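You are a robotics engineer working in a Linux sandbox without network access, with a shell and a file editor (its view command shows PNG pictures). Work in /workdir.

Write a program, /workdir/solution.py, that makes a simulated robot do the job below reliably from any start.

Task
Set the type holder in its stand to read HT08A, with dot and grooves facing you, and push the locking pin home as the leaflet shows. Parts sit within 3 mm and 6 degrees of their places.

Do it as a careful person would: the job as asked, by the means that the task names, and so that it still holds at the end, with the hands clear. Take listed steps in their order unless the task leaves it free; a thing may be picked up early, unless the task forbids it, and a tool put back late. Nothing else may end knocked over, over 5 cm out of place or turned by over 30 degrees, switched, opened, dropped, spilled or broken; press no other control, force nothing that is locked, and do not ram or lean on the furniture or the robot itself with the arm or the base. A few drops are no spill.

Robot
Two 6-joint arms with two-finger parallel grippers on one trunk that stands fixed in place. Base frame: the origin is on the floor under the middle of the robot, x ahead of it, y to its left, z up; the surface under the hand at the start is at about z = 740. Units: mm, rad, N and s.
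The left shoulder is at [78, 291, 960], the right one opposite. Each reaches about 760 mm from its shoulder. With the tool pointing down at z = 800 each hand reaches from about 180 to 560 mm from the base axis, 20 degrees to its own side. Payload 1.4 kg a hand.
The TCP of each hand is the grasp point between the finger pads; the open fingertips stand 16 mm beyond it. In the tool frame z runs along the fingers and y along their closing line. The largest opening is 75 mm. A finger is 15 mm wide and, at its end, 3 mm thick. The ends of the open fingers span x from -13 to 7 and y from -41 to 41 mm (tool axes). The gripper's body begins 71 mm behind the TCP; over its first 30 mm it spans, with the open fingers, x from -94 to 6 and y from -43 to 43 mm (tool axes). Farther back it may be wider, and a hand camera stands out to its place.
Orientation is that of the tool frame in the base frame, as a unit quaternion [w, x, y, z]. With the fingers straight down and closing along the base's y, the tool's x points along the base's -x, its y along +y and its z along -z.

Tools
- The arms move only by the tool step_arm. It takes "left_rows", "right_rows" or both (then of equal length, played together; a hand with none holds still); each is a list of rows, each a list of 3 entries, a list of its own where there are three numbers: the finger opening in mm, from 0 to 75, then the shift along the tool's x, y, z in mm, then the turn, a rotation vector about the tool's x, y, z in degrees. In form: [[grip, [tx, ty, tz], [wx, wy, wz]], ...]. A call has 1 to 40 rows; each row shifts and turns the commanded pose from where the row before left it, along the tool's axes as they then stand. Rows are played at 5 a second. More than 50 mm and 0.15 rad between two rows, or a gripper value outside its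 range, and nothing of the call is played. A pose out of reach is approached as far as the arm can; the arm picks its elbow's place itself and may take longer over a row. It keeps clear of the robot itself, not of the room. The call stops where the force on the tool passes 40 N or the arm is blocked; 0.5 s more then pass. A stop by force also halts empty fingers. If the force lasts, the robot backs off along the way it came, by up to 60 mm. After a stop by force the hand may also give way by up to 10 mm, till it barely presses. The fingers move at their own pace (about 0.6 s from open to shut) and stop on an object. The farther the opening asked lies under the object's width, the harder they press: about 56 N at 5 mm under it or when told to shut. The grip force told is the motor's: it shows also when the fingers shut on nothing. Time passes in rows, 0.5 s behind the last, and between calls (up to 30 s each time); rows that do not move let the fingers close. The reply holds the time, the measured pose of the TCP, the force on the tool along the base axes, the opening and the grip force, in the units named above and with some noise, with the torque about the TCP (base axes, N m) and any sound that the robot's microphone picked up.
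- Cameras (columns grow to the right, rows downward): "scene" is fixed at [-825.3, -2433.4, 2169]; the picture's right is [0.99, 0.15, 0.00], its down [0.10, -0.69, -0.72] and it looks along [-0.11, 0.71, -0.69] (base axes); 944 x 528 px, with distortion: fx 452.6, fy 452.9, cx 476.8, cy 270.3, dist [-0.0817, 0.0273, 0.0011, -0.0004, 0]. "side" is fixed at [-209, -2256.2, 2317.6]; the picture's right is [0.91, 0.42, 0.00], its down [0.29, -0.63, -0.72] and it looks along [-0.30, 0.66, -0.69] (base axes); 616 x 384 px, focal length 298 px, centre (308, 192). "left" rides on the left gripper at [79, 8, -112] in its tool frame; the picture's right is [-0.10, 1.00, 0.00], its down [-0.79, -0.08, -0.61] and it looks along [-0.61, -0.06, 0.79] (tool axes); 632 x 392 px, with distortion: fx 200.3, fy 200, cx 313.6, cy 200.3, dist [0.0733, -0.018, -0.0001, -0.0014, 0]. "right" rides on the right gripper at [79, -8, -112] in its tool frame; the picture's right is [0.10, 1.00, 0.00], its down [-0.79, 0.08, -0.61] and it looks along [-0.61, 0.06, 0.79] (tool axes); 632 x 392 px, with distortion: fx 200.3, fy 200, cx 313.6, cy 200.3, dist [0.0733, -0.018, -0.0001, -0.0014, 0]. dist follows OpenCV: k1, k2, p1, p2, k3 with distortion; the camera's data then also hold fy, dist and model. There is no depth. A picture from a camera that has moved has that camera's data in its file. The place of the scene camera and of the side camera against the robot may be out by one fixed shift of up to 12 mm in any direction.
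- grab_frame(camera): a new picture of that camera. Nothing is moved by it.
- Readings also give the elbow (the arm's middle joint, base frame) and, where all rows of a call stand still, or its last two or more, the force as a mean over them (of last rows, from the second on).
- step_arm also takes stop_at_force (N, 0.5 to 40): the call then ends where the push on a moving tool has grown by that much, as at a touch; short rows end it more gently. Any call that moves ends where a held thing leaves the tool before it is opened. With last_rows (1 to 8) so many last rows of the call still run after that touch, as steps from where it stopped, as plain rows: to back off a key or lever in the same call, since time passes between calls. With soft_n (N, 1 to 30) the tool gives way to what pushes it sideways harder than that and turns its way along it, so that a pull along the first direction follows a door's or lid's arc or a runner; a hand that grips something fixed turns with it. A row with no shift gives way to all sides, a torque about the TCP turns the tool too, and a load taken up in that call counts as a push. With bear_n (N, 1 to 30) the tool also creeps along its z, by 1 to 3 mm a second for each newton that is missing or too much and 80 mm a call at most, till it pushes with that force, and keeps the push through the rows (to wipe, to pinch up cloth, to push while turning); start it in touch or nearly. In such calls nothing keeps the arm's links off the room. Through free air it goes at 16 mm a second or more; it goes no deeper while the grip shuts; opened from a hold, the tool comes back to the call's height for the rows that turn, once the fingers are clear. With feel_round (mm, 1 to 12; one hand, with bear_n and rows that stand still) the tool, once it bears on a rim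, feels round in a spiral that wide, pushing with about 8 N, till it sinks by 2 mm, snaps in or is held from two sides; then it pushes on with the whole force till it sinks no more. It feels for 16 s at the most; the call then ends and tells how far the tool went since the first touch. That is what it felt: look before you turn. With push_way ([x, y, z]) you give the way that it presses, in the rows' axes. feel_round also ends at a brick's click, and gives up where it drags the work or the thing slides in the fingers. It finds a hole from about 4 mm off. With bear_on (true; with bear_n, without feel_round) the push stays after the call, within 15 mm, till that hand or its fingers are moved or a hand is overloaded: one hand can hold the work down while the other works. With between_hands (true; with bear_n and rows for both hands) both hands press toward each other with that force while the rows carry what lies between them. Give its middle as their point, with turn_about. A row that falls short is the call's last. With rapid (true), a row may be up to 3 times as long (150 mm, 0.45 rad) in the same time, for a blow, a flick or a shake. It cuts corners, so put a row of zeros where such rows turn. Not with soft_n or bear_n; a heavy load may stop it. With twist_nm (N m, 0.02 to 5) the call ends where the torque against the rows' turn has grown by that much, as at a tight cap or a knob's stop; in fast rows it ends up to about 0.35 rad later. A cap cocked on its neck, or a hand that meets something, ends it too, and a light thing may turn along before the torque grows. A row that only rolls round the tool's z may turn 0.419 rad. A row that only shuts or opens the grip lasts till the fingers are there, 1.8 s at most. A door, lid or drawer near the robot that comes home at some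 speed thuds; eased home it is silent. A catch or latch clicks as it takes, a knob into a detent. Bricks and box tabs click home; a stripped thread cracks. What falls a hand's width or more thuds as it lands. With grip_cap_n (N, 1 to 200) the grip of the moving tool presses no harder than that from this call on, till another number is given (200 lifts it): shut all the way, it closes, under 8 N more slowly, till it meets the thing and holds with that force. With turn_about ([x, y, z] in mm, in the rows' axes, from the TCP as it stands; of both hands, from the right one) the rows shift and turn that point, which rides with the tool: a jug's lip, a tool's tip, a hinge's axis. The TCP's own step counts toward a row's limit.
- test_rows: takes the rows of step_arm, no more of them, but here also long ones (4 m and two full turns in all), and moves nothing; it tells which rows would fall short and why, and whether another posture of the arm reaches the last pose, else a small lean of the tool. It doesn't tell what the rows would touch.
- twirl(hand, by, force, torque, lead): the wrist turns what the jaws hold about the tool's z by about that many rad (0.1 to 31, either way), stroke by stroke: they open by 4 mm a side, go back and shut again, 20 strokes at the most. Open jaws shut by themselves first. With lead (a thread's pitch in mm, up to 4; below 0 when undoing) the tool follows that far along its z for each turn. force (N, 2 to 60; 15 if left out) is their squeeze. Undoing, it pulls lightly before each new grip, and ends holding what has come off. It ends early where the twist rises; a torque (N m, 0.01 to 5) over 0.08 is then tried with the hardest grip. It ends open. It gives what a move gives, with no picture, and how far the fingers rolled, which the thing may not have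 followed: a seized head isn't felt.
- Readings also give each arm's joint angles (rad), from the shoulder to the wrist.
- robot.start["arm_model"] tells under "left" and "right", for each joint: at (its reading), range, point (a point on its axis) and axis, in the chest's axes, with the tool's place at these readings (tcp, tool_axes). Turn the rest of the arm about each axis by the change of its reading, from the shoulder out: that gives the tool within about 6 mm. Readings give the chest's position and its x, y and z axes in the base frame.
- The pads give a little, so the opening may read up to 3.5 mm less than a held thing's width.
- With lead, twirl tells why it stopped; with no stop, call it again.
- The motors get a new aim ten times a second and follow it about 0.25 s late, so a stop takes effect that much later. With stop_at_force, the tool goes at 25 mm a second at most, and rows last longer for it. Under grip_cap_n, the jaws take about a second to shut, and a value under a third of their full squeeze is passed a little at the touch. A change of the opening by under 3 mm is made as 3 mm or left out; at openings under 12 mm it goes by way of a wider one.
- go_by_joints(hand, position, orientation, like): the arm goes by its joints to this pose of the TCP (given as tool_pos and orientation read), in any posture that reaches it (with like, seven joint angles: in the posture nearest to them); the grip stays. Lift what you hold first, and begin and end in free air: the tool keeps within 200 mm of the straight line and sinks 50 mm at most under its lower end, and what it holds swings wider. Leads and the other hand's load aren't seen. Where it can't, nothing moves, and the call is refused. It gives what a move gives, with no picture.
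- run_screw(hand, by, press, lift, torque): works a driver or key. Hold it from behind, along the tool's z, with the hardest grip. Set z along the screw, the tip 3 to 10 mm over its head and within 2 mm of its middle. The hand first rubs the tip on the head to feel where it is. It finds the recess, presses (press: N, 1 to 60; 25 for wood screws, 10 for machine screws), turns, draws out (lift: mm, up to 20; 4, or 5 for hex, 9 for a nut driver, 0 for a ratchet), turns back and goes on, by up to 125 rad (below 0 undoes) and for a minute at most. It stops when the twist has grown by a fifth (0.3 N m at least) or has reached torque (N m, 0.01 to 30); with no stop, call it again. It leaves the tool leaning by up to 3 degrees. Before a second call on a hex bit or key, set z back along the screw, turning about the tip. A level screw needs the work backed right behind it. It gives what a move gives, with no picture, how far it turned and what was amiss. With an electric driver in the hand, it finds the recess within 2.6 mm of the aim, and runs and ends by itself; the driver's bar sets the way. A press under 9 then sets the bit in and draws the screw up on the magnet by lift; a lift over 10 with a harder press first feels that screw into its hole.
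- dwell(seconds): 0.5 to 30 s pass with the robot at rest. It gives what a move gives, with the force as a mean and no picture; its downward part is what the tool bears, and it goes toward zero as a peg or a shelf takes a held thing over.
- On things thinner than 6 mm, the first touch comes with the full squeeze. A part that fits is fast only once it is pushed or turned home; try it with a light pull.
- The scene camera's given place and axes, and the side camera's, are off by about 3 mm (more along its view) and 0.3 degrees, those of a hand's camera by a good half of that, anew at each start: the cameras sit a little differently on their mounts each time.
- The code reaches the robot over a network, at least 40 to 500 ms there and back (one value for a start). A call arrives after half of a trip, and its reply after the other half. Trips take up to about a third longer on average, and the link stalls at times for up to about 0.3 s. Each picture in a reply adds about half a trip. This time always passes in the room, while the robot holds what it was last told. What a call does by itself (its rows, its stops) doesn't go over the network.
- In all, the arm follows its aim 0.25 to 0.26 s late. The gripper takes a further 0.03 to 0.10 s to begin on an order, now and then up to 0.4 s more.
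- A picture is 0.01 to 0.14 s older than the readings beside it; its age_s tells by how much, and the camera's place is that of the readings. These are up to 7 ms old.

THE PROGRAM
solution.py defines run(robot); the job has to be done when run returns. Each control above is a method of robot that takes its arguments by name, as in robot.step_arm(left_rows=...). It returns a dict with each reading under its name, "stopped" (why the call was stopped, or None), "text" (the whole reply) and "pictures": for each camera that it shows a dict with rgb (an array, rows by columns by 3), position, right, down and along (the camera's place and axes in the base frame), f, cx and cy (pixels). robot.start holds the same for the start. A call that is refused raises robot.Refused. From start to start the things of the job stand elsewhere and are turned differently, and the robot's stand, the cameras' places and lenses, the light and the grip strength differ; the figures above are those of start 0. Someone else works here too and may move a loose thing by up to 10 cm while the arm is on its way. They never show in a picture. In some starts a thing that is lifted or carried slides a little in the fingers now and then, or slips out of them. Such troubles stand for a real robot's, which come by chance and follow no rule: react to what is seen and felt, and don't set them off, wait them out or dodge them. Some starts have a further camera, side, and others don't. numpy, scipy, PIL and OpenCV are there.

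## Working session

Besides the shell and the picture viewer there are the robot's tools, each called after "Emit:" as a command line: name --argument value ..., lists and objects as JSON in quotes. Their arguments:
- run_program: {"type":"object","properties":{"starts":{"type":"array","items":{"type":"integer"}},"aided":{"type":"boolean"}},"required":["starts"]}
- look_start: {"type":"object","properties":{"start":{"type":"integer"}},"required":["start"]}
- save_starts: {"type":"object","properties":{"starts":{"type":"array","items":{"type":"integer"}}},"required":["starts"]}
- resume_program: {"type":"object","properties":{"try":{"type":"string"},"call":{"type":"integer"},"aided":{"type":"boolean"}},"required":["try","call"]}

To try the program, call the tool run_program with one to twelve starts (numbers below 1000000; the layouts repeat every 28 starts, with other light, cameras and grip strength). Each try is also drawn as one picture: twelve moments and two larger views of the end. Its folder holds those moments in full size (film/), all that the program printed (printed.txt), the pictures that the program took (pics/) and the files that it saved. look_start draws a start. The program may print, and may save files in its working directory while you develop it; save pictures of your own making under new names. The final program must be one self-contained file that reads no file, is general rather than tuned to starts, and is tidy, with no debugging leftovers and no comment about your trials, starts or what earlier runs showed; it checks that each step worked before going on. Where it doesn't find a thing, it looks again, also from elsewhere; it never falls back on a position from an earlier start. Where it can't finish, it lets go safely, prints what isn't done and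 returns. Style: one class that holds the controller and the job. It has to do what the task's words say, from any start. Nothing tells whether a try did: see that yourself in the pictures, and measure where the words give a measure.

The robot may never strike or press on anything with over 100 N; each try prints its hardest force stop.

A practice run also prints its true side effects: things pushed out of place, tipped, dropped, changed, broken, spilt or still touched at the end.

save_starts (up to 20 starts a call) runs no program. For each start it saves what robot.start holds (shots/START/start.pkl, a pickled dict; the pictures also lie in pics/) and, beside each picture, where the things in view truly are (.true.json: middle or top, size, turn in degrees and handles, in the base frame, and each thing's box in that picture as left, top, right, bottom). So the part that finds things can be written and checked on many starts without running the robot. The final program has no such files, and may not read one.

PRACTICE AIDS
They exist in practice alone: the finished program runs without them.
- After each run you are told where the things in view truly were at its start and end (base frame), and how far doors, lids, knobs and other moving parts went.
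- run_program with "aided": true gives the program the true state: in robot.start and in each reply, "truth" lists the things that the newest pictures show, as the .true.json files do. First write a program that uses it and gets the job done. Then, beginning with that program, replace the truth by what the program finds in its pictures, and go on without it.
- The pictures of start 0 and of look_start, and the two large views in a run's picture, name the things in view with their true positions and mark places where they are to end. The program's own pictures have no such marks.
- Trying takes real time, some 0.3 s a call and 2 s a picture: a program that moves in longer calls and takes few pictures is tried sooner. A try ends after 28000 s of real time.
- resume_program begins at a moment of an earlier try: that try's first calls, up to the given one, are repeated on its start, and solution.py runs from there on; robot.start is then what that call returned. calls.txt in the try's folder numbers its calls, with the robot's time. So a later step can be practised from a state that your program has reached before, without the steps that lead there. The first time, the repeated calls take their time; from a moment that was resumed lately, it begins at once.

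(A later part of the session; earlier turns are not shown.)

```bash
cd /workdir && cat src/q_job.py
```

```text
    # ------------------------------------------------------------ handling

    def check_place(self, hand, thing, reach):
        """Makes sure from the hand's camera that a part still lies about where it was; gives its pose by the arm's reckoning."""
        view, before = self.look(hand), thing.pose
        refit(thing, [view], spread((2, 2, 0.4), (0.4, 0.4, 3)), across_view(view, before[:3, 3], reach) * [1, 1, 0],
              self.others(thing), reaches=(3, 2, 1.5, 1.5), wobble=0.2)
        if thing.samples < 25:
            thing.pose = before
        elif thing.agreement < 0.33 or norm(thing.pose[:3, 3] - before[:3, 3]) > reach + 2:
            thing.pose = before
            self.lose(thing)
            raise Trouble(f"the {title(thing.name)} is not where it was")
        return view.reckoned @ inv(view.pose) @ thing.pose

    def grasp(self, thing, step):
        hand, arm = step.hand, self.arms[step.hand]
        tool = askew(thing.pose @ step.grasp, step.skew)
        way = way_up(tool)
        self.move(hand, self.raised(hand, tool, way), [tool])
        tool = askew(self.check_place(hand, thing, 9) @ step.grasp, step.skew)
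        arm.grip = step.opening
        self.straight(hand, moved(tool, 28 * way), 14)
        tool = askew(self.check_place(hand, thing, 4) @ step.grasp, step.skew)
        self.straight(hand, moved(tool, 3 * way), 6)
        self.settle(hand, moved(tool, 3 * way))
        self.straight(hand, moved(tool, -thing.shape.sink * way), 2)
        self.set_grip(hand, 0)
        arm.held, arm.stops, thing.grip, thing.lifted = thing, 0, inv(step.grasp), True
        self.check_hold(hand)

    def check_hold(self, hand):
        thing = self.arms[hand].held
        if not -3.5 < self.opening(hand) - span(thing.shape, inv(thing.grip)) < 1.5:
            self.arms[hand].held = None
            self.lose(thing)
            raise Trouble(f"the {title(thing.name)} is not in the grip")

    def lose(self, thing):
        if self.parts.get(thing.name) is thing or thing.lifted:
            self.last_seen[thing.name if thing.sure else None] = thing.pose[:3, 3]
        self.forget(thing)

    def two_views(self, hand, points, axis, anchored):
        """This hand's picture, and so many from the other hand that the points show from two sides of an axis."""
        held, views, eyes = [arm.held for arm in self.arms.values() if arm.held], [], []
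        for k in range(3):
            across = unit(np.cross(axis, eyes[-1] if eyes else EZ))
            view = self.look_at(other_hand(hand), points, lambda sights: np.abs(sights @ across)) if k else self.look(hand)
            if view is None:
                break
            view.trusted = not anchored or anchor(view, self.fixed, self.others(*self.fixed) + held)
            views.append(view)
            if view.trusted and in_sight(view, np.array(points), ()).any():
                eyes.append(unit(view.pose[:3, 3] - np.mean(points, axis=0)))
            if len(eyes) == 2:
                break
        return views

    def measure_grip(self, hand, points, axis, anchored, again=False):
        """Finds how the part sits in the hand; gives its pose in the tool as the arm reckons it."""
        thing = self.arms[hand].held
        self.check_hold(hand)
        views, others, shape = self.two_views(hand, points, axis, anchored), self.others(), detailed(thing)
        tool, blind = views[0].pose @ inv(true_mount(self.arms[hand])), not views[0].trusted and len(views) > 2
        views, side_views = views[blind:], views[1:]

        def fitted(pose, move, turn, *rounds):
            seen = sighting(shape, pose)
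            for reaches in rounds:
                refit(seen, views, spread(3 if blind else move, turn, tool), others=others, reaches=reaches,
                      wobble=0.3 if anchored else 0.8)
            return seen

        slid = thing.shape.slides @ thing.grip
        slid = tool @ slid[box_distance(apply(inv(slid), [PAD * EZ])[:, 0], shape.boxes) < 7]
        poses = distinct(slid, edge_score(shape.sketch, slid, fit_for(shape, views), 1), 10, shape.boxes[0], 5)
        fits = [fitted(pose, (3, 0.7, 3), (0.7, 4, 0.7), (4, 3, 2, 2, 1.5), (2, 1.5, 1.5))
                for pose in [tool @ thing.grip, *poses]]
        if again:
            fits[0] = fitted(tool @ thing.grip, (1, 0.5, 1), (0.5, 1, 0.5), (2, 2, 1.5, 1.5))
        merits = np.array([fit.agreement for fit in fits]) * (shape is not PIN or bool(side_views))
        if shape is PIN:  # its pitch doesn't show to the hand's own camera
            merits += edge_score(shape.sketch, np.array([fit.pose for fit in fits]), fit_for(shape, side_views), 1)
        merits[0] += 0.16 if again else 0.05
        best = fits[merits.argmax()]
        thing.pose, thing.agreement = best.pose, best.agreement
        thing.grip = inv(tool) @ best.pose
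        return inv(self.tool(hand)) @ best.pose

    def let_go(self, hand):
        arm = self.arms[hand]
        thing, arm.held = arm.held, None
        self.follow(hand, [self.tool(hand)])
        self.set_grip(hand, span(thing.shape, inv(thing.grip)) + 9)
        self.rise(hand)
        self.set_grip(hand, 75)

    def set_down(self, hand, thing, rest):
        self.move(hand, self.raised(hand, rest @ inv(thing.grip)), [rest @ inv(thing.grip)])
        self.check_hold(hand)
        self.straight(hand, shift(z=25) @ rest @ inv(thing.grip), 12)
        tool = rest @ inv(self.measure_grip(hand, [apply(thing.pose, thing.shape.centre) - 10 * EZ], EZ, False))
        if not self.access(hand, thing, rest, inv(thing.grip)[None], held=True)[0][0] < np.inf:
            return self.rise(hand)
        self.straight(hand, shift(z=3) @ tool, 6)
        self.settle(hand, shift(z=3) @ tool)
        for depth in range(2, 20, 4):
            self.straight(hand, shift(z=-depth) @ tool, 2)
            if self.tool(hand)[2, 3] > tool[2, 3] - depth + 2:
                break
        self.let_go(hand)
        thing.pose = rest
        self.rested.append((thing.name, rest))

    def lay_down(self, hand):
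        """Lays what a hand holds on an open place, however it sits in the grip."""
        thing, load = self.arms[hand].held, self.load(hand)
        places, prices = self.open_places(thing)
        tools = (places[:, None] @ OUTLOOKS).reshape(-1, 4, 4)
        tools = shift(z=TABLE + 2 - apply(tools, np.vstack([HAND_CORNERS, load]))[..., 2].min(axis=1)) @ tools
        heights = apply(tools @ thing.grip, [thing.shape.centre])[:, 0, 2]
        ups = np.array([rest[2, :3] for rest, _ in thing.shape.rests])
        upright = np.max((tools @ thing.grip)[:, 2, :3] @ ups.T, axis=1)
        costs = self.effort(hand, tools) + heights / 3 - 9 * upright + np.repeat(prices, len(OUTLOOKS))
        some = np.argsort(costs)[:300]
        tool = tools[some[np.argmin(costs[some] + crowding(self.clearance(hand, tools[some], load=load)))]]
        with self.risking(hand, tool):
            self.move(hand, self.raised(hand, tool), [tool])
            self.straight(hand, tool, 5)
            self.let_go(hand)
        self.lose(thing)

    def lead_in(self, hand, thing, seat, grip):
        """Leans the part into the hole's mouth, rubs it to the far wall, sets it upright and lowers it.

        Gives whether it went in."""
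        def tool(height, aside=0.0, lean=0.0):
            return seat_pose(seat, height, aside, lean) @ inv(grip)

        def lead(*stops):
            """A stop holds the rows to it, height, aside, lean, press, sideways force and that force's turn."""
            rows = np.vstack([np.linspace(a[1:], b[1:], b[0] + 1)[1:] for a, b in zip(stops, stops[1:])])
            forces = rows[:, 4:5] * (rz(rows[:, 5])[:, :3, :3] @ unit(seat.low)) - np.outer(rows[:, 3], EZ)
            self.follow(hand, [tool(*row[:3]) for row in rows], forces @ seat.hole[:3, :3].T, apply(grip @ seat.foot, seat.low))
            return apply(inv(seat.hole) @ self.tool(hand) @ grip @ seat.foot, seat.low) - seat.low

        arm, bias, lean, press, slide = self.arms[hand], -seat.bias, seat.lean, seat.press, seat.slide
        self.straight(hand, tool(3, bias, lean), 2)
        self.settle(hand, tool(3, bias, lean), 0.7)
        rim = lead((0, 3, bias, lean, 0, 0, 0), (4, -2, bias, lean, press, 0, 0), (1, -2, bias, lean, press, 0, 0))[2] - 1
        arm.goal = solve_joints(arm, tool(rim, bias, lean))[0]
        rubbing = [(3, rim, 0, lean, seat.keep, slide, turn) for turn in (0, 50, -50, 50, -50, 0)]
        upright, entered = (8, rim - 3, 0, 0, press, slide / 2, 0), (3, -11, 0, 0, press, slide / 4, 0)
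        lead((0, rim, bias, lean, seat.keep, 0, 0), *rubbing)
        at = lead(rubbing[-1], upright)
        if at[2] > -2 or norm(at[:2]) > 7 or lead(upright, entered)[2] > -6.5:
            return False
        depths = np.linspace(seat.least, seat.depth, 9)
        room = self.clearance(hand, np.array([seat_pose(seat, -depth) for depth in depths]) @ inv(thing.grip))
        depth = depths[np.flatnonzero(np.r_[room[1:] < 1.5, True])[0]]
        push = seat.push if depth == seat.depth else press
        lead(entered, (int(depth / 4), -depth, 0, 0, press, 0, 0), (3, -depth, 0, 0, push, 0, 0))
        return True

    def find_bore(self, hand, seat, grip):
        """Pokes round the bore's mouth with the pin's tip; gives the grip as it is then seen in the bore, or None."""
        probe = PROBES[sum(name == "pin" for name, _ in self.misses) % len(PROBES)]
        for down, aside in (0 * probe, probe, -probe):
            outside, inside = (seat.hole @ shift(down, aside, height) @ inv(grip @ seat.foot) for height in (5, -19))
            self.straight(hand, outside, 6)
            self.settle(hand, outside)
            self.straight(hand, inside, 3, hold=3)
            if (inv(seat.hole) @ self.tool(hand) @ grip @ seat.foot)[2, 3] < -11:
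                grip = self.measure_grip(hand, apply(seat.hole, np.outer((3, 12), EZ)), seat.hole[:3, 2], True)
                tip = inv(seat.hole) @ self.arms[hand].held.pose @ seat.foot
                return grip if tip[2, 3] < -6 and norm(apply(tip, -tip[2, 3] * EZ)[:2]) < 5 else None
            self.straight(hand, outside, 6)
        return None

    def drive(self, hand, seat, grip):
        """Pushes the pin along the bore and firmly home. Where it sticks, its tip is swung round."""
        def tip():
            return inv(seat.hole) @ self.tool(hand) @ grip @ seat.foot

        def push(depths, force, swings=np.eye(4)):
            poses = mouth @ swings @ shift(z=-np.array(depths)) @ inv(grip @ seat.foot)
            self.follow(hand, poses, -force * seat.hole[:3, 2], grip[:3, 3])

        depth, forces = -tip()[2, 3], [7, 5, 3]
        mouth = seat.hole @ shift(*apply(tip(), depth * EZ)[:2])
        while depth < seat.depth and forces:
            depths = spaced(depth, min(depth + 16, seat.depth + 2), 4)[1:]
            push(depths, 0)
            depth = depths[-1]
            if -tip()[2, 3] < min(depth - 4, seat.depth - 8):
                push([2 - tip()[2, 3]], forces.pop(), SWINGS)
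                depth = -tip()[2, 3]
        for force in np.linspace(0, seat.push, 4)[1:]:
            push([depth], force)

    def insert(self, hand, thing, seat):
        axis, mouth, grip = seat.hole[:3, 2], seat.hole[:3, 3], thing.grip

        def tool(height, aside=0.0, lean=seat.lean):
            return seat_pose(seat, height, aside, lean) @ inv(grip)

        self.move(hand, self.raised(hand, tool(seat.hover, 2)), [tool(0), tool(-seat.least, 0, 0)])
        for height, aside in ((seat.hover, 2), (6, -seat.bias / 2)):
            self.check_hold(hand)
            self.straight(hand, tool(height, aside), 8)
            grip = self.measure_grip(hand, [mouth + 2 * axis, apply(thing.pose @ seat.foot, -EZ)], axis, True,
                                     height < seat.hover)
            if not self.seating(hand, thing, seat, inv(thing.grip)[None], True)[0] < np.inf:
                return self.rise(hand)
        self.give_way(hand, [tool(0), tool(-seat.least - 30, 0, 0), shift(z=50) @ tool(-seat.least, 0, 0)])
        entered = False
        try:
            if thing.shape is PIN:
                seen = self.find_bore(hand, seat, grip)
                entered, grip = seen is not None, grip if seen is None else seen
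            else:
                entered = self.lead_in(hand, thing, seat, grip)
        finally:
            if not entered:
                self.straight(hand, tool(seat.hover), 6)
        if not entered:
            self.misses.append((thing.name, seat.index))
            raise Trouble(f"the {title(thing.name)} didn't go in")
        self.finish(hand, thing, seat, grip)

    def finish(self, hand, thing, seat, grip):
        """Takes a part that has entered its seat home, lets go of it and checks it."""
        try:
            if thing.shape is PIN:
                self.drive(hand, seat, grip)
        finally:
            self.let_go(hand)
        self.check_seat(thing, seat, [self.look(hand)])

    def check_seat(self, thing, seat, views):
        """Measures from the front how far a part stands out of its seat. If it is home, it counts as fixed."""
        axis, home, others = seat.hole[:3, 2], seat_pose(seat, -seat.depth), self.others(thing)
        thing.pose = home
        for side in (0, -0.6, 0.6):
            front = self.look_from([seat.hole[:3, 3] + 8 * axis], unit(self.stand.pose[:3, :3] @ [side, -1, 0.7]))
            views = views + [front] * bool(front)
            seen = [view for view in views if anchor(view, self.fixed, self.others(*self.fixed))]
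            thing.pose = home
            refit(thing, seen, spread((0.7, 0.7, 4), 1.2, seat.hole), np.outer(np.arange(-1, seat.depth + 3, 0.7), axis),
                  others, reaches=(2, 2, 1.5, 1.5), wobble=0.3)
            proud = (thing.pose[:3, 3] - home[:3, 3]) @ axis
            if thing.agreement > 0.36 and proud < 1.5:
                break
        if thing.agreement < 0.36:
            self.lose(thing)
            raise Trouble(f"the {title(thing.name)} isn't seen in its place")
        if thing.shape is TYPE:
            read = sighting(TYPE, thing.pose)
            read_type(read, sum(read_view(view, thing.pose, others) for view in seen), others)
            if read.sure and (read.name != thing.name or angle_between(read.pose, home) > 45):
                self.forget(thing)
                self.things.append(read)
                self.enrol(read)
                raise Trouble(f"the slot for {thing.name} reads wrong")
        if proud > 1.8:
            raise Trouble(f"the {title(thing.name)} isn't home")
        self.fixed.append(thing)

    # ------------------------------------------------------------ the job

    def seats(self, name):
        seats = holder_seats(self.stand.pose)
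        if name != "holder":
            holder = self.parts["holder"].pose if self.done("holder") else seat_pose(seats[0], -seats[0].depth)
            seats = pin_seats(holder) if name == "pin" else type_seats(holder, WORD.index(name))
        for index, seat in enumerate(seats):
            seat.index, seat.cost = index, seat.cost + self.misses.count((name, index))
        return seats

    def best_plan(self, thing, seats, only):
        """The plan for a part; one with a skew grip if there is none, or if grips have failed here."""
        step, bearer = self.plan(thing, seats, only, (0, 0)), self.holding(thing)
        failures = sum(norm(tool[:3, 3] - thing.pose[:3, 3]) < thing.shape.reach + 15 for _, tool in self.failures)
        if bearer or only == "seat" or step and failures < 2:
            return step
        for skews in SKEWS:
            steps = [step] + [self.plan(thing, seats, only, skew) for skew in skews]
            if any(steps):
                return min(filter(None, steps), key=lambda step: step.cost)
        return None

    def carry(self, thing, seats, only=None):
        """One carry of a part: to its seat or to an open place, as the plan has it. Gives whether there was a way."""
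        step = self.best_plan(thing, seats, only)
        if step is None and (self.holding(thing) or only != "seat" and self.shifted.count(thing.name) < 4):
            self.shifted.append(thing.name)
            step = self.best_plan(thing, (), "rest")
        if step:
            self.perform(thing, step, only == "seat")
        return bool(step)

    def perform(self, thing, step, entered):
        if not self.holding(thing):
            with self.risking(step.hand, askew(thing.pose @ step.grasp, step.skew)):
                self.grasp(thing, step)
                if entered:
                    return self.finish(step.hand, thing, step.seat, thing.grip)
                self.rise(step.hand)
                self.check_hold(step.hand)
        if step.seat:
            with self.risking(step.hand, seat_pose(step.seat, -step.seat.least) @ step.grasp):
                self.insert(step.hand, thing, step.seat)
        elif step.rest is None:
            self.lay_down(step.hand)
        else:
            with self.risking(step.hand, step.rest @ step.grasp):
                self.set_down(step.hand, thing, step.rest)

    @contextmanager
    def risking(self, hand, tool):
        """If a step fails, later plans shun its tool pose."""
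        self.failures.append((hand, tool))
        yield
        self.failures.pop()

    def put_aside(self, thing):
        return self.carry(thing, self.seats(thing.name) if thing.sure and thing.name in ORDER else (), "rest")

    def make_room(self, part, boxes, pose, gap):
        """Puts aside the nearest other loose part of the job within a gap of some boxes; gives whether there was one."""
        things = [thing for thing in self.others(part, *self.fixed) if thing.name in ORDER]
        gaps = [box_distance(apply(inv(pose) @ thing.pose, thing.shape.skin), boxes).min() for thing in things]
        for i in np.argsort(gaps):
            if gaps[i] < gap and self.shifted.count(things[i].name) < 4:
                self.shifted.append(things[i].name)
                if self.put_aside(things[i]):
                    return True
        return False

    def done(self, name):
        return self.parts.get(name) in self.fixed

    def unread(self):
        return [thing for thing in self.things if thing.shape is TYPE and self.parts.get(thing.name) is not thing]

    def find(self, name):
        """One more effort to find a part: where it was last seen, among unread types, or all over the table."""
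        shape = {"holder": HOLDER, "pin": PIN}.get(name, TYPE)
        unread = self.unread() if shape is TYPE else []
        fresh = [thing for thing in unread if not thing.inspected]
        loose = [thing for thing in unread if thing.pose[2, 3] < TABLE + 19 or set(LETTERS) - set(WORD) <= set(self.parts)]
        if name in self.last_seen or None in self.last_seen:
            point = self.last_seen.pop(name if name in self.last_seen else None)
            self.search(shape, self.look_round(point), self.area & (norm(COLUMNS - point[:2]) < 190))
        elif fresh:
            self.inspect(max(fresh, key=merit))
        elif loose:
            thing = max(loose, key=merit)
            thing.inspected = False
            self.carry(thing, self.seats(name), "rest")
        else:
            self.surveys.append(name)
            count = self.surveys.count(name)
            self.search(shape, self.survey((10 + 8 * count) * (-1) ** count), dilate(self.area, 8 * count - 7) > 0)

    def advance(self, name):
        """The next thing to be done for a part."""
        thing, seats = self.parts.get(name), self.seats(name)
        for arm in self.arms.values():
            if arm.held:
                return self.carry(thing, seats) if arm.held is thing else self.put_aside(arm.held)
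        if thing is None:
            return self.find(name)
        if not thing.sure and not self.inspect(thing):
            if self.parts.get(name) is not thing:
                return None
            only = "rest"
        else:
            boxes, gap = (HOLDER.hiding, 38) if name == "holder" else (thing.shape.boxes, 8)
            if self.make_room(thing, boxes, seat_pose(seats[0], -seats[0].depth), gap):
                return None
            head = apply(inv(seats[0].hole), thing.pose[:3, 3])
            only = "seat" if name == "pin" and norm(head[:2] - [2.5, 0]) < 10 and -5 < head[2] < PIN_SHAFT else None
        if not self.carry(thing, seats, only) and not self.make_room(thing, thing.shape.boxes, thing.pose, 90):
            self.lose(thing)
            raise Trouble(f"no way to grip the {title(name)}")

    def recover(self):
        """Brings both hands up clear, open unless they still hold a part that isn't caught fast."""
        for hand, arm in self.arms.items():
            if arm.held and arm.stops > 1:
                thing, arm.held = arm.held, None
                self.lose(thing)
            try:
                if arm.held:
                    self.check_hold(hand)
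                    self.rise(hand)
            except Trouble as trouble:
                print(trouble)
            if not arm.held and arm.grip < 75:
                self.set_grip(hand, max(arm.grip, 24, self.opening(hand) + 9))
                self.rise(hand)
                self.set_grip(hand, 75)

    def attempt(self, action, *arguments):
        """Does an action; after a mishap it tells of it and gets the hands clear."""
        try:
            return action(*arguments)
        except (Trouble, self.robot.Refused, ValueError, IndexError) as mishap:
            print(mishap)
            if action != self.recover:
                self.attempt(self.recover)

    def work(self):
        self.attempt(self.take_stock)
        for name in ORDER if self.room else ():
            for _ in range(60):
                if not self.done(name) and (name in self.parts or self.surveys.count(name) < 6):
                    self.attempt(self.advance, name)
            if not self.done(name):
                break
        for hand, arm in self.arms.items():
            for _ in range(2):
                if arm.held:
                    self.attempt(self.put_aside, arm.held)
            self.attempt(self.park, hand)
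        missing = [title(name) for name in ORDER if not self.done(name)]
        print("Not in place: " + ", ".join(missing) if missing else f"The holder reads {WORD} and is locked.")


def run(robot):
    TypeSetter(robot).work()
```

```bash
cd /workdir && cat src/m_ctrl.py
```

```text
# ---------------------------------------------------------------- the robot and its job

ORDER = ("holder", *WORD, "pin")
PROBES = np.array([(3.5, 0), (2, 3), (2, -3), (7, 0)])  # mm down and aside
SWINGS = np.array([rz(way) @ rx(-4) @ rz(-way) for way in (0, *range(0, 361, 30), 0)] + [np.eye(4)])
STIFFNESS = np.array([300, 380, 340, 23, 27, 20.0])  # N m / rad
FRICTION = np.radians([0.06, 0.28, 0.14, 0.38, 0.40, 0.42])
BACKLASH = np.radians(0.1)
NUDGES = np.radians(0.7) * hadamard(8)[:, 1:7]  # small moves that leave each joint's play on a known side
CRUISE = 825.0  # the lowest point of a hand and its load in travel
PARKED = {"left": (leaning(290, 335, 950), leaning(350, 335, 1080, 0, 30)),  # aside, and well out of the way
          "right": (leaning(310, -370, 950), leaning(350, -370, 1080, 0, 30))}
OUTLOOKS = leaning(0, 0, 0, *lattice(range(-180, 180, 20), range(-45, 31, 15), (-25, 0, 25)).T)
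SPOKES = rz(np.arange(0, 360, 15))[:, :3, 0]
SIGHTS = unit([(0, 0, 1), (0, -0.4, 1), (0.7, -0.2, 1), (-0.7, -0.2, 1)])  # in a camera's frame
SURVEY = {"left": [(260, 290, 900, -10, 0, -30), (360, 320, 900, -80, -5, -15), (520, 290, 890, -100, -15, 10),
                   (540, 180, 900, -120, -5, 30), (350, 100, 910, -130, -30, 20), (490, 40, 890, -130, 10, 5),
                   (230, 70, 930, 0, 15, 20), (510, 30, 900, 70, -25, -25), (470, 340, 890, 80, 20, 10),
                   (280, 220, 900, 110, -25, 15), (270, 260, 950, 80, 5, -35)],
          "right": [(350, -200, 900, -90, -30, 15), (230, -10, 950, -20, 20, 25), (440, -220, 890, -80, 25, -5),
                    (420, 60, 900, -40, -25, 10), (280, -90, 900, 100, -25, -5), (520, 30, 900, 120, -20, -25),
                    (430, -210, 890, 100, 35, 5), (540, -130, 920, 130, 0, -30), (240, -210, 960, 90, 30, -5)]}


class Trouble(Exception):
    """A step that did not work."""


def other_hand(hand):
    return HANDS[hand == "left"]


class TypeSetter:
    """Drives both arms and does the job."""

    def __init__(self, robot):
        self.robot = robot
        self.reply = robot.start
        self.things, self.fixed, self.parts, self.last_seen = [], [], {}, {}
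        self.misses, self.failures, self.shifted, self.rested, self.surveys = [], [], [], [], []
        self.stand = self.area = self.room = self.table = None
        self.arms = {hand: arm_geometry(robot.start["arm_model"][hand]) for hand in HANDS}
        for hand, arm in self.arms.items():
            picture = robot.start["pictures"][hand]
            tool = robot.start["arm_model"][hand]
            arm.aim = axes_frame(tool["tool_axes"], np.array(tool["tcp"]) + SHOULDER_Z * EZ)
            arm.mount = inv(arm.aim) @ camera_pose(picture)
            arm.lens = lens_of(picture)
            arm.q = arm.goal = solve_joints(arm, arm.aim)[0]
            arm.errors, arm.lag, arm.slack, arm.trim = USUAL_ERRORS, np.zeros(6), np.zeros(6), np.zeros(6)
            arm.grip, arm.hue, arm.held, arm.masks, arm.stops = 75.0, None, None, {}, 0

    # ------------------------------------------------------------ readings

    def note(self, reply):
        self.reply = reply
        for hand, arm in self.arms.items():
            q = solve_joints(arm, read_pose(reply, hand))[0]
            arm.q, arm.lag = q, np.clip(arm.lag + (q - arm.q) / BACKLASH, -1, 1)
            if arm.held:
                arm.held.pose = self.tool(hand) @ arm.held.grip
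        return reply

    def frames(self, hand):
        """Where the links and the tool truly are."""
        arm = self.arms[hand]
        return base_error(arm) @ link_frames(arm, arm.q + joint_error(arm, gravity_load(link_frames(arm, arm.q)), arm.lag))

    def tool(self, hand):
        return self.frames(hand)[6]

    def motor_angles(self, hand, pose):
        """The joint readings at which the tool truly has this pose."""
        arm = self.arms[hand]
        q = solve_joints(arm, inv(base_error(arm)) @ pose)[0]
        return q - joint_error(arm, gravity_load(link_frames(arm, q)), arm.lag)

    def opening(self, hand):
        return self.reply[hand + "_width"]

    def holding(self, thing):
        return next((hand for hand in HANDS if self.arms[hand].held is thing), None)

    def clear_pixels(self, hand, view):
        """Where the robot itself is not in a camera's picture."""
        arm, other, width = self.arms[hand], other_hand(hand), round(self.opening(hand))
        if width not in arm.masks:
            arm.masks[width] = own_hand_mask(arm.lens, true_mount(arm), width)
        return 1 - (arm.masks[width] | other_arm_mask(view, self.frames(other), self.opening(other)))

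    def look(self, hand):
        arm = self.arms[hand]
        picture = self.robot.grab_frame(camera=hand)["pictures"][hand]
        q = solve_joints(arm, camera_pose(picture) @ inv(arm.mount))[0]
        view = Record(hand=hand, rgb=picture["rgb"], lens=arm.lens, q=q, lag=arm.lag, scatter=np.zeros(6),
                      load=gravity_load(link_frames(arm, q)))
        place_view(arm, view)
        view.clear = self.clear_pixels(hand, view)
        add_colours(view)
        add_edges(view)
        if arm.hue is not None:
            mark_table(view, arm.hue)
        view.reckoned = view.pose
        if self.table:
            align(view, self.table)
        return view

    # ------------------------------------------------------------ room to move

    def others(self, *apart):
        """The known things but these and those in the hands."""
        return [thing for thing in self.things if not self.holding(thing) and thing not in apart]

    def distance(self, P, apart=()):
        """How far points are from the table, the trunk and all that stands on the table."""
        d = P[..., 2] - TALLEST if self.room is None else room_distance(self.room, P)
        near = P[..., 0] < 230
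        d[near] = np.minimum(d[near], box_distance(P[near], TRUNK))
        low = P[..., 2] < TALLEST + 50
        P, gap = P[low], d[low]
        for thing in self.others(*apart):
            near = np.sum((P - thing.pose[:3, 3]) ** 2, axis=1) < (thing.shape.radius + 30) ** 2
            gap[near] = np.minimum(gap[near], box_distance(apply(inv(thing.pose), P[near]), thing.shape.boxes))
        d[low] = gap
        return d

    def body(self, hand, poses, opening, load):
        """Points of the hand, its load and the forearm at each tool pose, and the room to allow round each."""
        points, room = hand_points(round(self.opening(hand) if opening is None else opening))
        if load is not None:
            points, room = np.vstack([points, load]), np.r_[room, np.zeros(len(load))]
        beads, radii = arm_beads(link_frames(self.arms[hand], solve_joints(self.arms[hand], poses)[0]))
        return np.concatenate([apply(poses, points), beads[:, 5:]], axis=1), np.r_[room, radii[5:]]

    def clearance(self, hand, poses, opening=None, load=None, apart=()):
        """The room that an arm has at each tool pose; load holds points that ride in the tool."""
        bodies = (self.body(hand, some, opening, load) for some in np.array_split(poses, len(poses) // 200 + 1))
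        arm = self.arms[hand]
        read = tool_pose(arm, solve_joints(arm, inv(base_error(arm)) @ poses)[0] - arm.errors[:6])
        guard = np.min(box_distance(apply(read, GUARD_BALLS[:, :3]), GUARD_BOX) - GUARD_BALLS[:, 3], axis=1)
        return np.minimum(np.concatenate([np.min(self.distance(P, apart) - room, axis=1) for P, room in bodies]), guard)

    def arm_gap(self, hand, poses, parked=False):
        """The room between the arms with one of them at each tool pose, and the other as it is or parked."""
        other = other_hand(hand)
        P, room = self.body(hand, np.asarray(poses), None, self.load(hand))
        some = (np.arange(len(room)) % 5 == 0) | (room > 10)
        P, frames = P[:, some], self.frames(other)
        if parked:
            frames = link_frames(self.arms[other], solve_joints(self.arms[other], PARKED[other][0])[0])
        centres, sizes = arm_beads(frames)
        gap = np.minimum(box_distance(apply(inv(frames[6]), P), HAND_OUTLINE),
                         np.min(norm(P[:, :, None] - centres) - sizes, axis=2) - 20)
        held = self.arms[other].held
        if held:
            gap = np.minimum(gap, box_distance(apply(inv(frames[6] @ held.grip), P), held.shape.boxes))
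        return np.min(gap - room[some], axis=1) - 10

    def freedom(self, hand, poses):
        return np.minimum(self.clearance(hand, poses, load=self.load(hand)), self.arm_gap(hand, poses))

    def load(self, hand):
        held = self.arms[hand].held
        return None if held is None else apply(held.grip, held.shape.skin)

    def joint_line(self, hand, A, B, stride=32.0):
        """Tool poses from A to B with all joints moving evenly."""
        arm = self.arms[hand]
        a, b = solve_joints(arm, np.array([A, B]))[0]
        poses = tool_pose(arm, np.linspace(a, b, 21))
        pace = max(norm(np.diff(poses[:, :3, 3], axis=0)).max() / stride,
                   angle_between(poses[1:], poses[:-1]).max() / (stride * 0.19))
        return list(tool_pose(arm, np.linspace(a, b, int(20 * pace) + 2)[1:]))

    def route(self, hand, goal):
        """Stops on a free way to the goal, or None."""
        start = self.tool(hand)
        ends = np.array([start, goal])
        least = np.minimum(self.freedom(hand, ends) - 1.5, 15)
        tried = {}

        def free(A, B):
            key = A.tobytes() + B.tobytes()
            if key not in tried:
                poses = np.array(self.joint_line(hand, A, B, 14.0))
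                gone = norm(poses[:, None, :3, 3] - ends[:, :3, 3])
                need = np.minimum((least + 0.15 * gone).min(axis=1), 15)
                tried[key] = np.all(self.freedom(hand, poses) >= need)
            return tried[key]

        def above(M):
            inward = unit((self.arms[hand].links[0] - M[:3, 3]) * [1, 1, 0])
            poses = [moved(M, up * EZ + back * inward) for up in (35, 70, 110, 160) for back in (0, 45, -45)]
            return [M] + [pose for pose in poses if solve_joints(self.arms[hand], pose)[1] > 0.05]

        side = 1 if hand == "left" else -1
        hubs = [[]] + [[leaning(x, side * y, 960, -20 * side, 15)] for x, y in ((380, 220), (330, 330), (400, 80))]
        ways = [[start, A, *hub, B, goal] for hub in hubs for A in above(start) for B in above(goal)]
        ways.sort(key=lambda way: norm(np.diff(np.array(way)[:, :3, 3], axis=0)).sum() + 200 * len(way))
        for way in ways:
            if free(*way[:2]) and free(*way[-2:]) and all(free(A, B) for A, B in zip(way[1:-2], way[2:-1])):
                return way
        return None

    # ------------------------------------------------------------ motion

    def rows(self, hand, aims):
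        """The rows that take the arm's aim through these poses, and where they leave it."""
        arm, rows = self.arms[hand], []
        end = arm.aim
        for aim in aims:
            count = int(max(norm(aim[:3, 3] - end[:3, 3]) / 45, angle_between(aim, end) / 8)) + 1
            for pose in between(end, aim, count):
                step = inv(end) @ pose
                move, turn = step[:3, 3].round(1), np.degrees(rotation_vector(step)).round(1)
                rows.append([float(arm.grip), move.tolist(), turn.tolist()])
                end = end @ frame(rotation(np.radians(turn)), move)
        return rows, end

    def play(self, hand, aims):
        arm = self.arms[hand]
        rows, arm.aim = self.rows(hand, aims)
        for first in range(0, len(rows), 40):
            reply = self.note(self.robot.step_arm(**{hand + "_rows": rows[first:first + 40]}))
            if reply["stopped"] or "out of reach" in reply["text"]:
                arm.aim = read_pose(reply, hand)
                arm.slack, arm.trim = np.zeros(6), np.zeros(6)
                arm.stops += bool(reply["stopped"])
                raise Trouble(f"the {hand} arm stopped short: {reply['stopped'] or 'out of reach'}")

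    def follow(self, hand, poses, force=np.zeros(3), at=np.zeros(3), hold=2):
        """Moves through poses, with leads for friction, the load and a force (one, or one per pose) at a tool point."""
        arm, aims = self.arms[hand], []
        weight = arm.held.shape.weight if arm.held else 0.0
        for pose, push in zip(poses, np.broadcast_to(force, (len(poses), 3))):
            goal, margin = solve_joints(arm, pose)
            if margin < -0.3:
                raise Trouble(f"a place is out of the {hand} arm's reach")
            arm.slack, arm.goal = np.clip(arm.slack + 2 * (goal - arm.goal), -FRICTION, FRICTION), goal
            q = self.motor_angles(hand, pose)
            frames = link_frames(arm, q)
            torque = (push @ jacobian(frames, apply(frames[6], at))[:3]
                      + weight * jacobian(frames, apply(frames[6], 15 * EZ))[2]) / 1000
            aims.append(tool_pose(arm, q + arm.slack + arm.trim + torque / STIFFNESS))
        self.play(hand, aims + aims[-1:] * hold)

    def straight(self, hand, pose, stride=12.0, **options):
        start = self.tool(hand)
        count = int(max(norm(pose[:3, 3] - start[:3, 3]), angle_between(start, pose) / 0.3) / stride) + 1
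        self.follow(hand, between(start, pose, count), **options)

    def settle(self, hand, pose, within=0.9):
        arm = self.arms[hand]
        for _ in range(5):
            tool = self.tool(hand)
            if norm(tool[:3, 3] - pose[:3, 3]) < within and angle_between(tool, pose) < 0.6 * within:
                break
            short = self.motor_angles(hand, pose) - arm.q
            arm.slack = np.clip(arm.slack + 1.5 * short, -FRICTION, FRICTION)
            arm.trim = arm.trim + 0.5 * short
            self.follow(hand, [pose], hold=1)

    def travel(self, hand, goal):
        """Goes by a free way, if there is one."""
        way = self.route(hand, goal) if self.arm_gap(hand, [goal])[0] > 0 else None
        if not way:
            return False
        poses = [pose for A, B in zip(way, way[1:]) if A is way[0] or not np.allclose(A, B)
                 for pose in self.joint_line(hand, A, B)]
        if self.arm_gap(hand, poses).min() < 50:
            aims = [tool_pose(self.arms[hand], self.motor_angles(hand, pose)) for pose in poses]
            if "would meet" in self.robot.test_rows(**{hand + "_rows": self.rows(hand, aims)[0][:40]})["text"]:
                return False
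        self.follow(hand, poses, hold=3)
        return True

    def give_way(self, hand, poses):
        """Takes the other arm away if it is near these poses."""
        if self.arm_gap(hand, poses).min() < 30:
            self.park(other_hand(hand), self.arm_gap(hand, poses, True).min() < 20)

    def move(self, hand, goal, further=()):
        self.give_way(hand, [goal, *further])
        for far in (False, True, None):
            if self.travel(hand, goal):
                return
            if far is not None:
                self.park(other_hand(hand), far)
        raise Trouble(f"no free way for the {hand} arm")

    def park(self, hand, far=False):
        place = PARKED[hand][int(far)]
        if norm(self.tool(hand)[:3, 3] - place[:3, 3]) > 30 and not self.travel(hand, place):
            raise Trouble(f"no free way back for the {hand} arm")

    def raised(self, hand, tool, way=EZ):
        """The tool's pose drawn up to the height of travel, or as near to it as the arm reaches."""
        lowest = self.body(hand, tool[None], None, self.load(hand))[0][..., 2].min()
        poses = moved(tool, np.outer(np.linspace(0, max(CRUISE - lowest, 10) / way[2], 12), way))
        return poses[np.flatnonzero(np.r_[solve_joints(self.arms[hand], poses[1:])[1] < 0.03, True])[0]]

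    def rise(self, hand):
        tool = self.tool(hand)
        high = self.raised(hand, tool, EZ if self.arms[hand].held else way_up(tool))
        self.follow(hand, [twisted(tool, twist_between(tool, high) * share) for share in np.linspace(0.2, 1, 9) ** 2])

    def set_grip(self, hand, opening):
        self.arms[hand].grip = opening
        self.play(hand, [self.arms[hand].aim])
```

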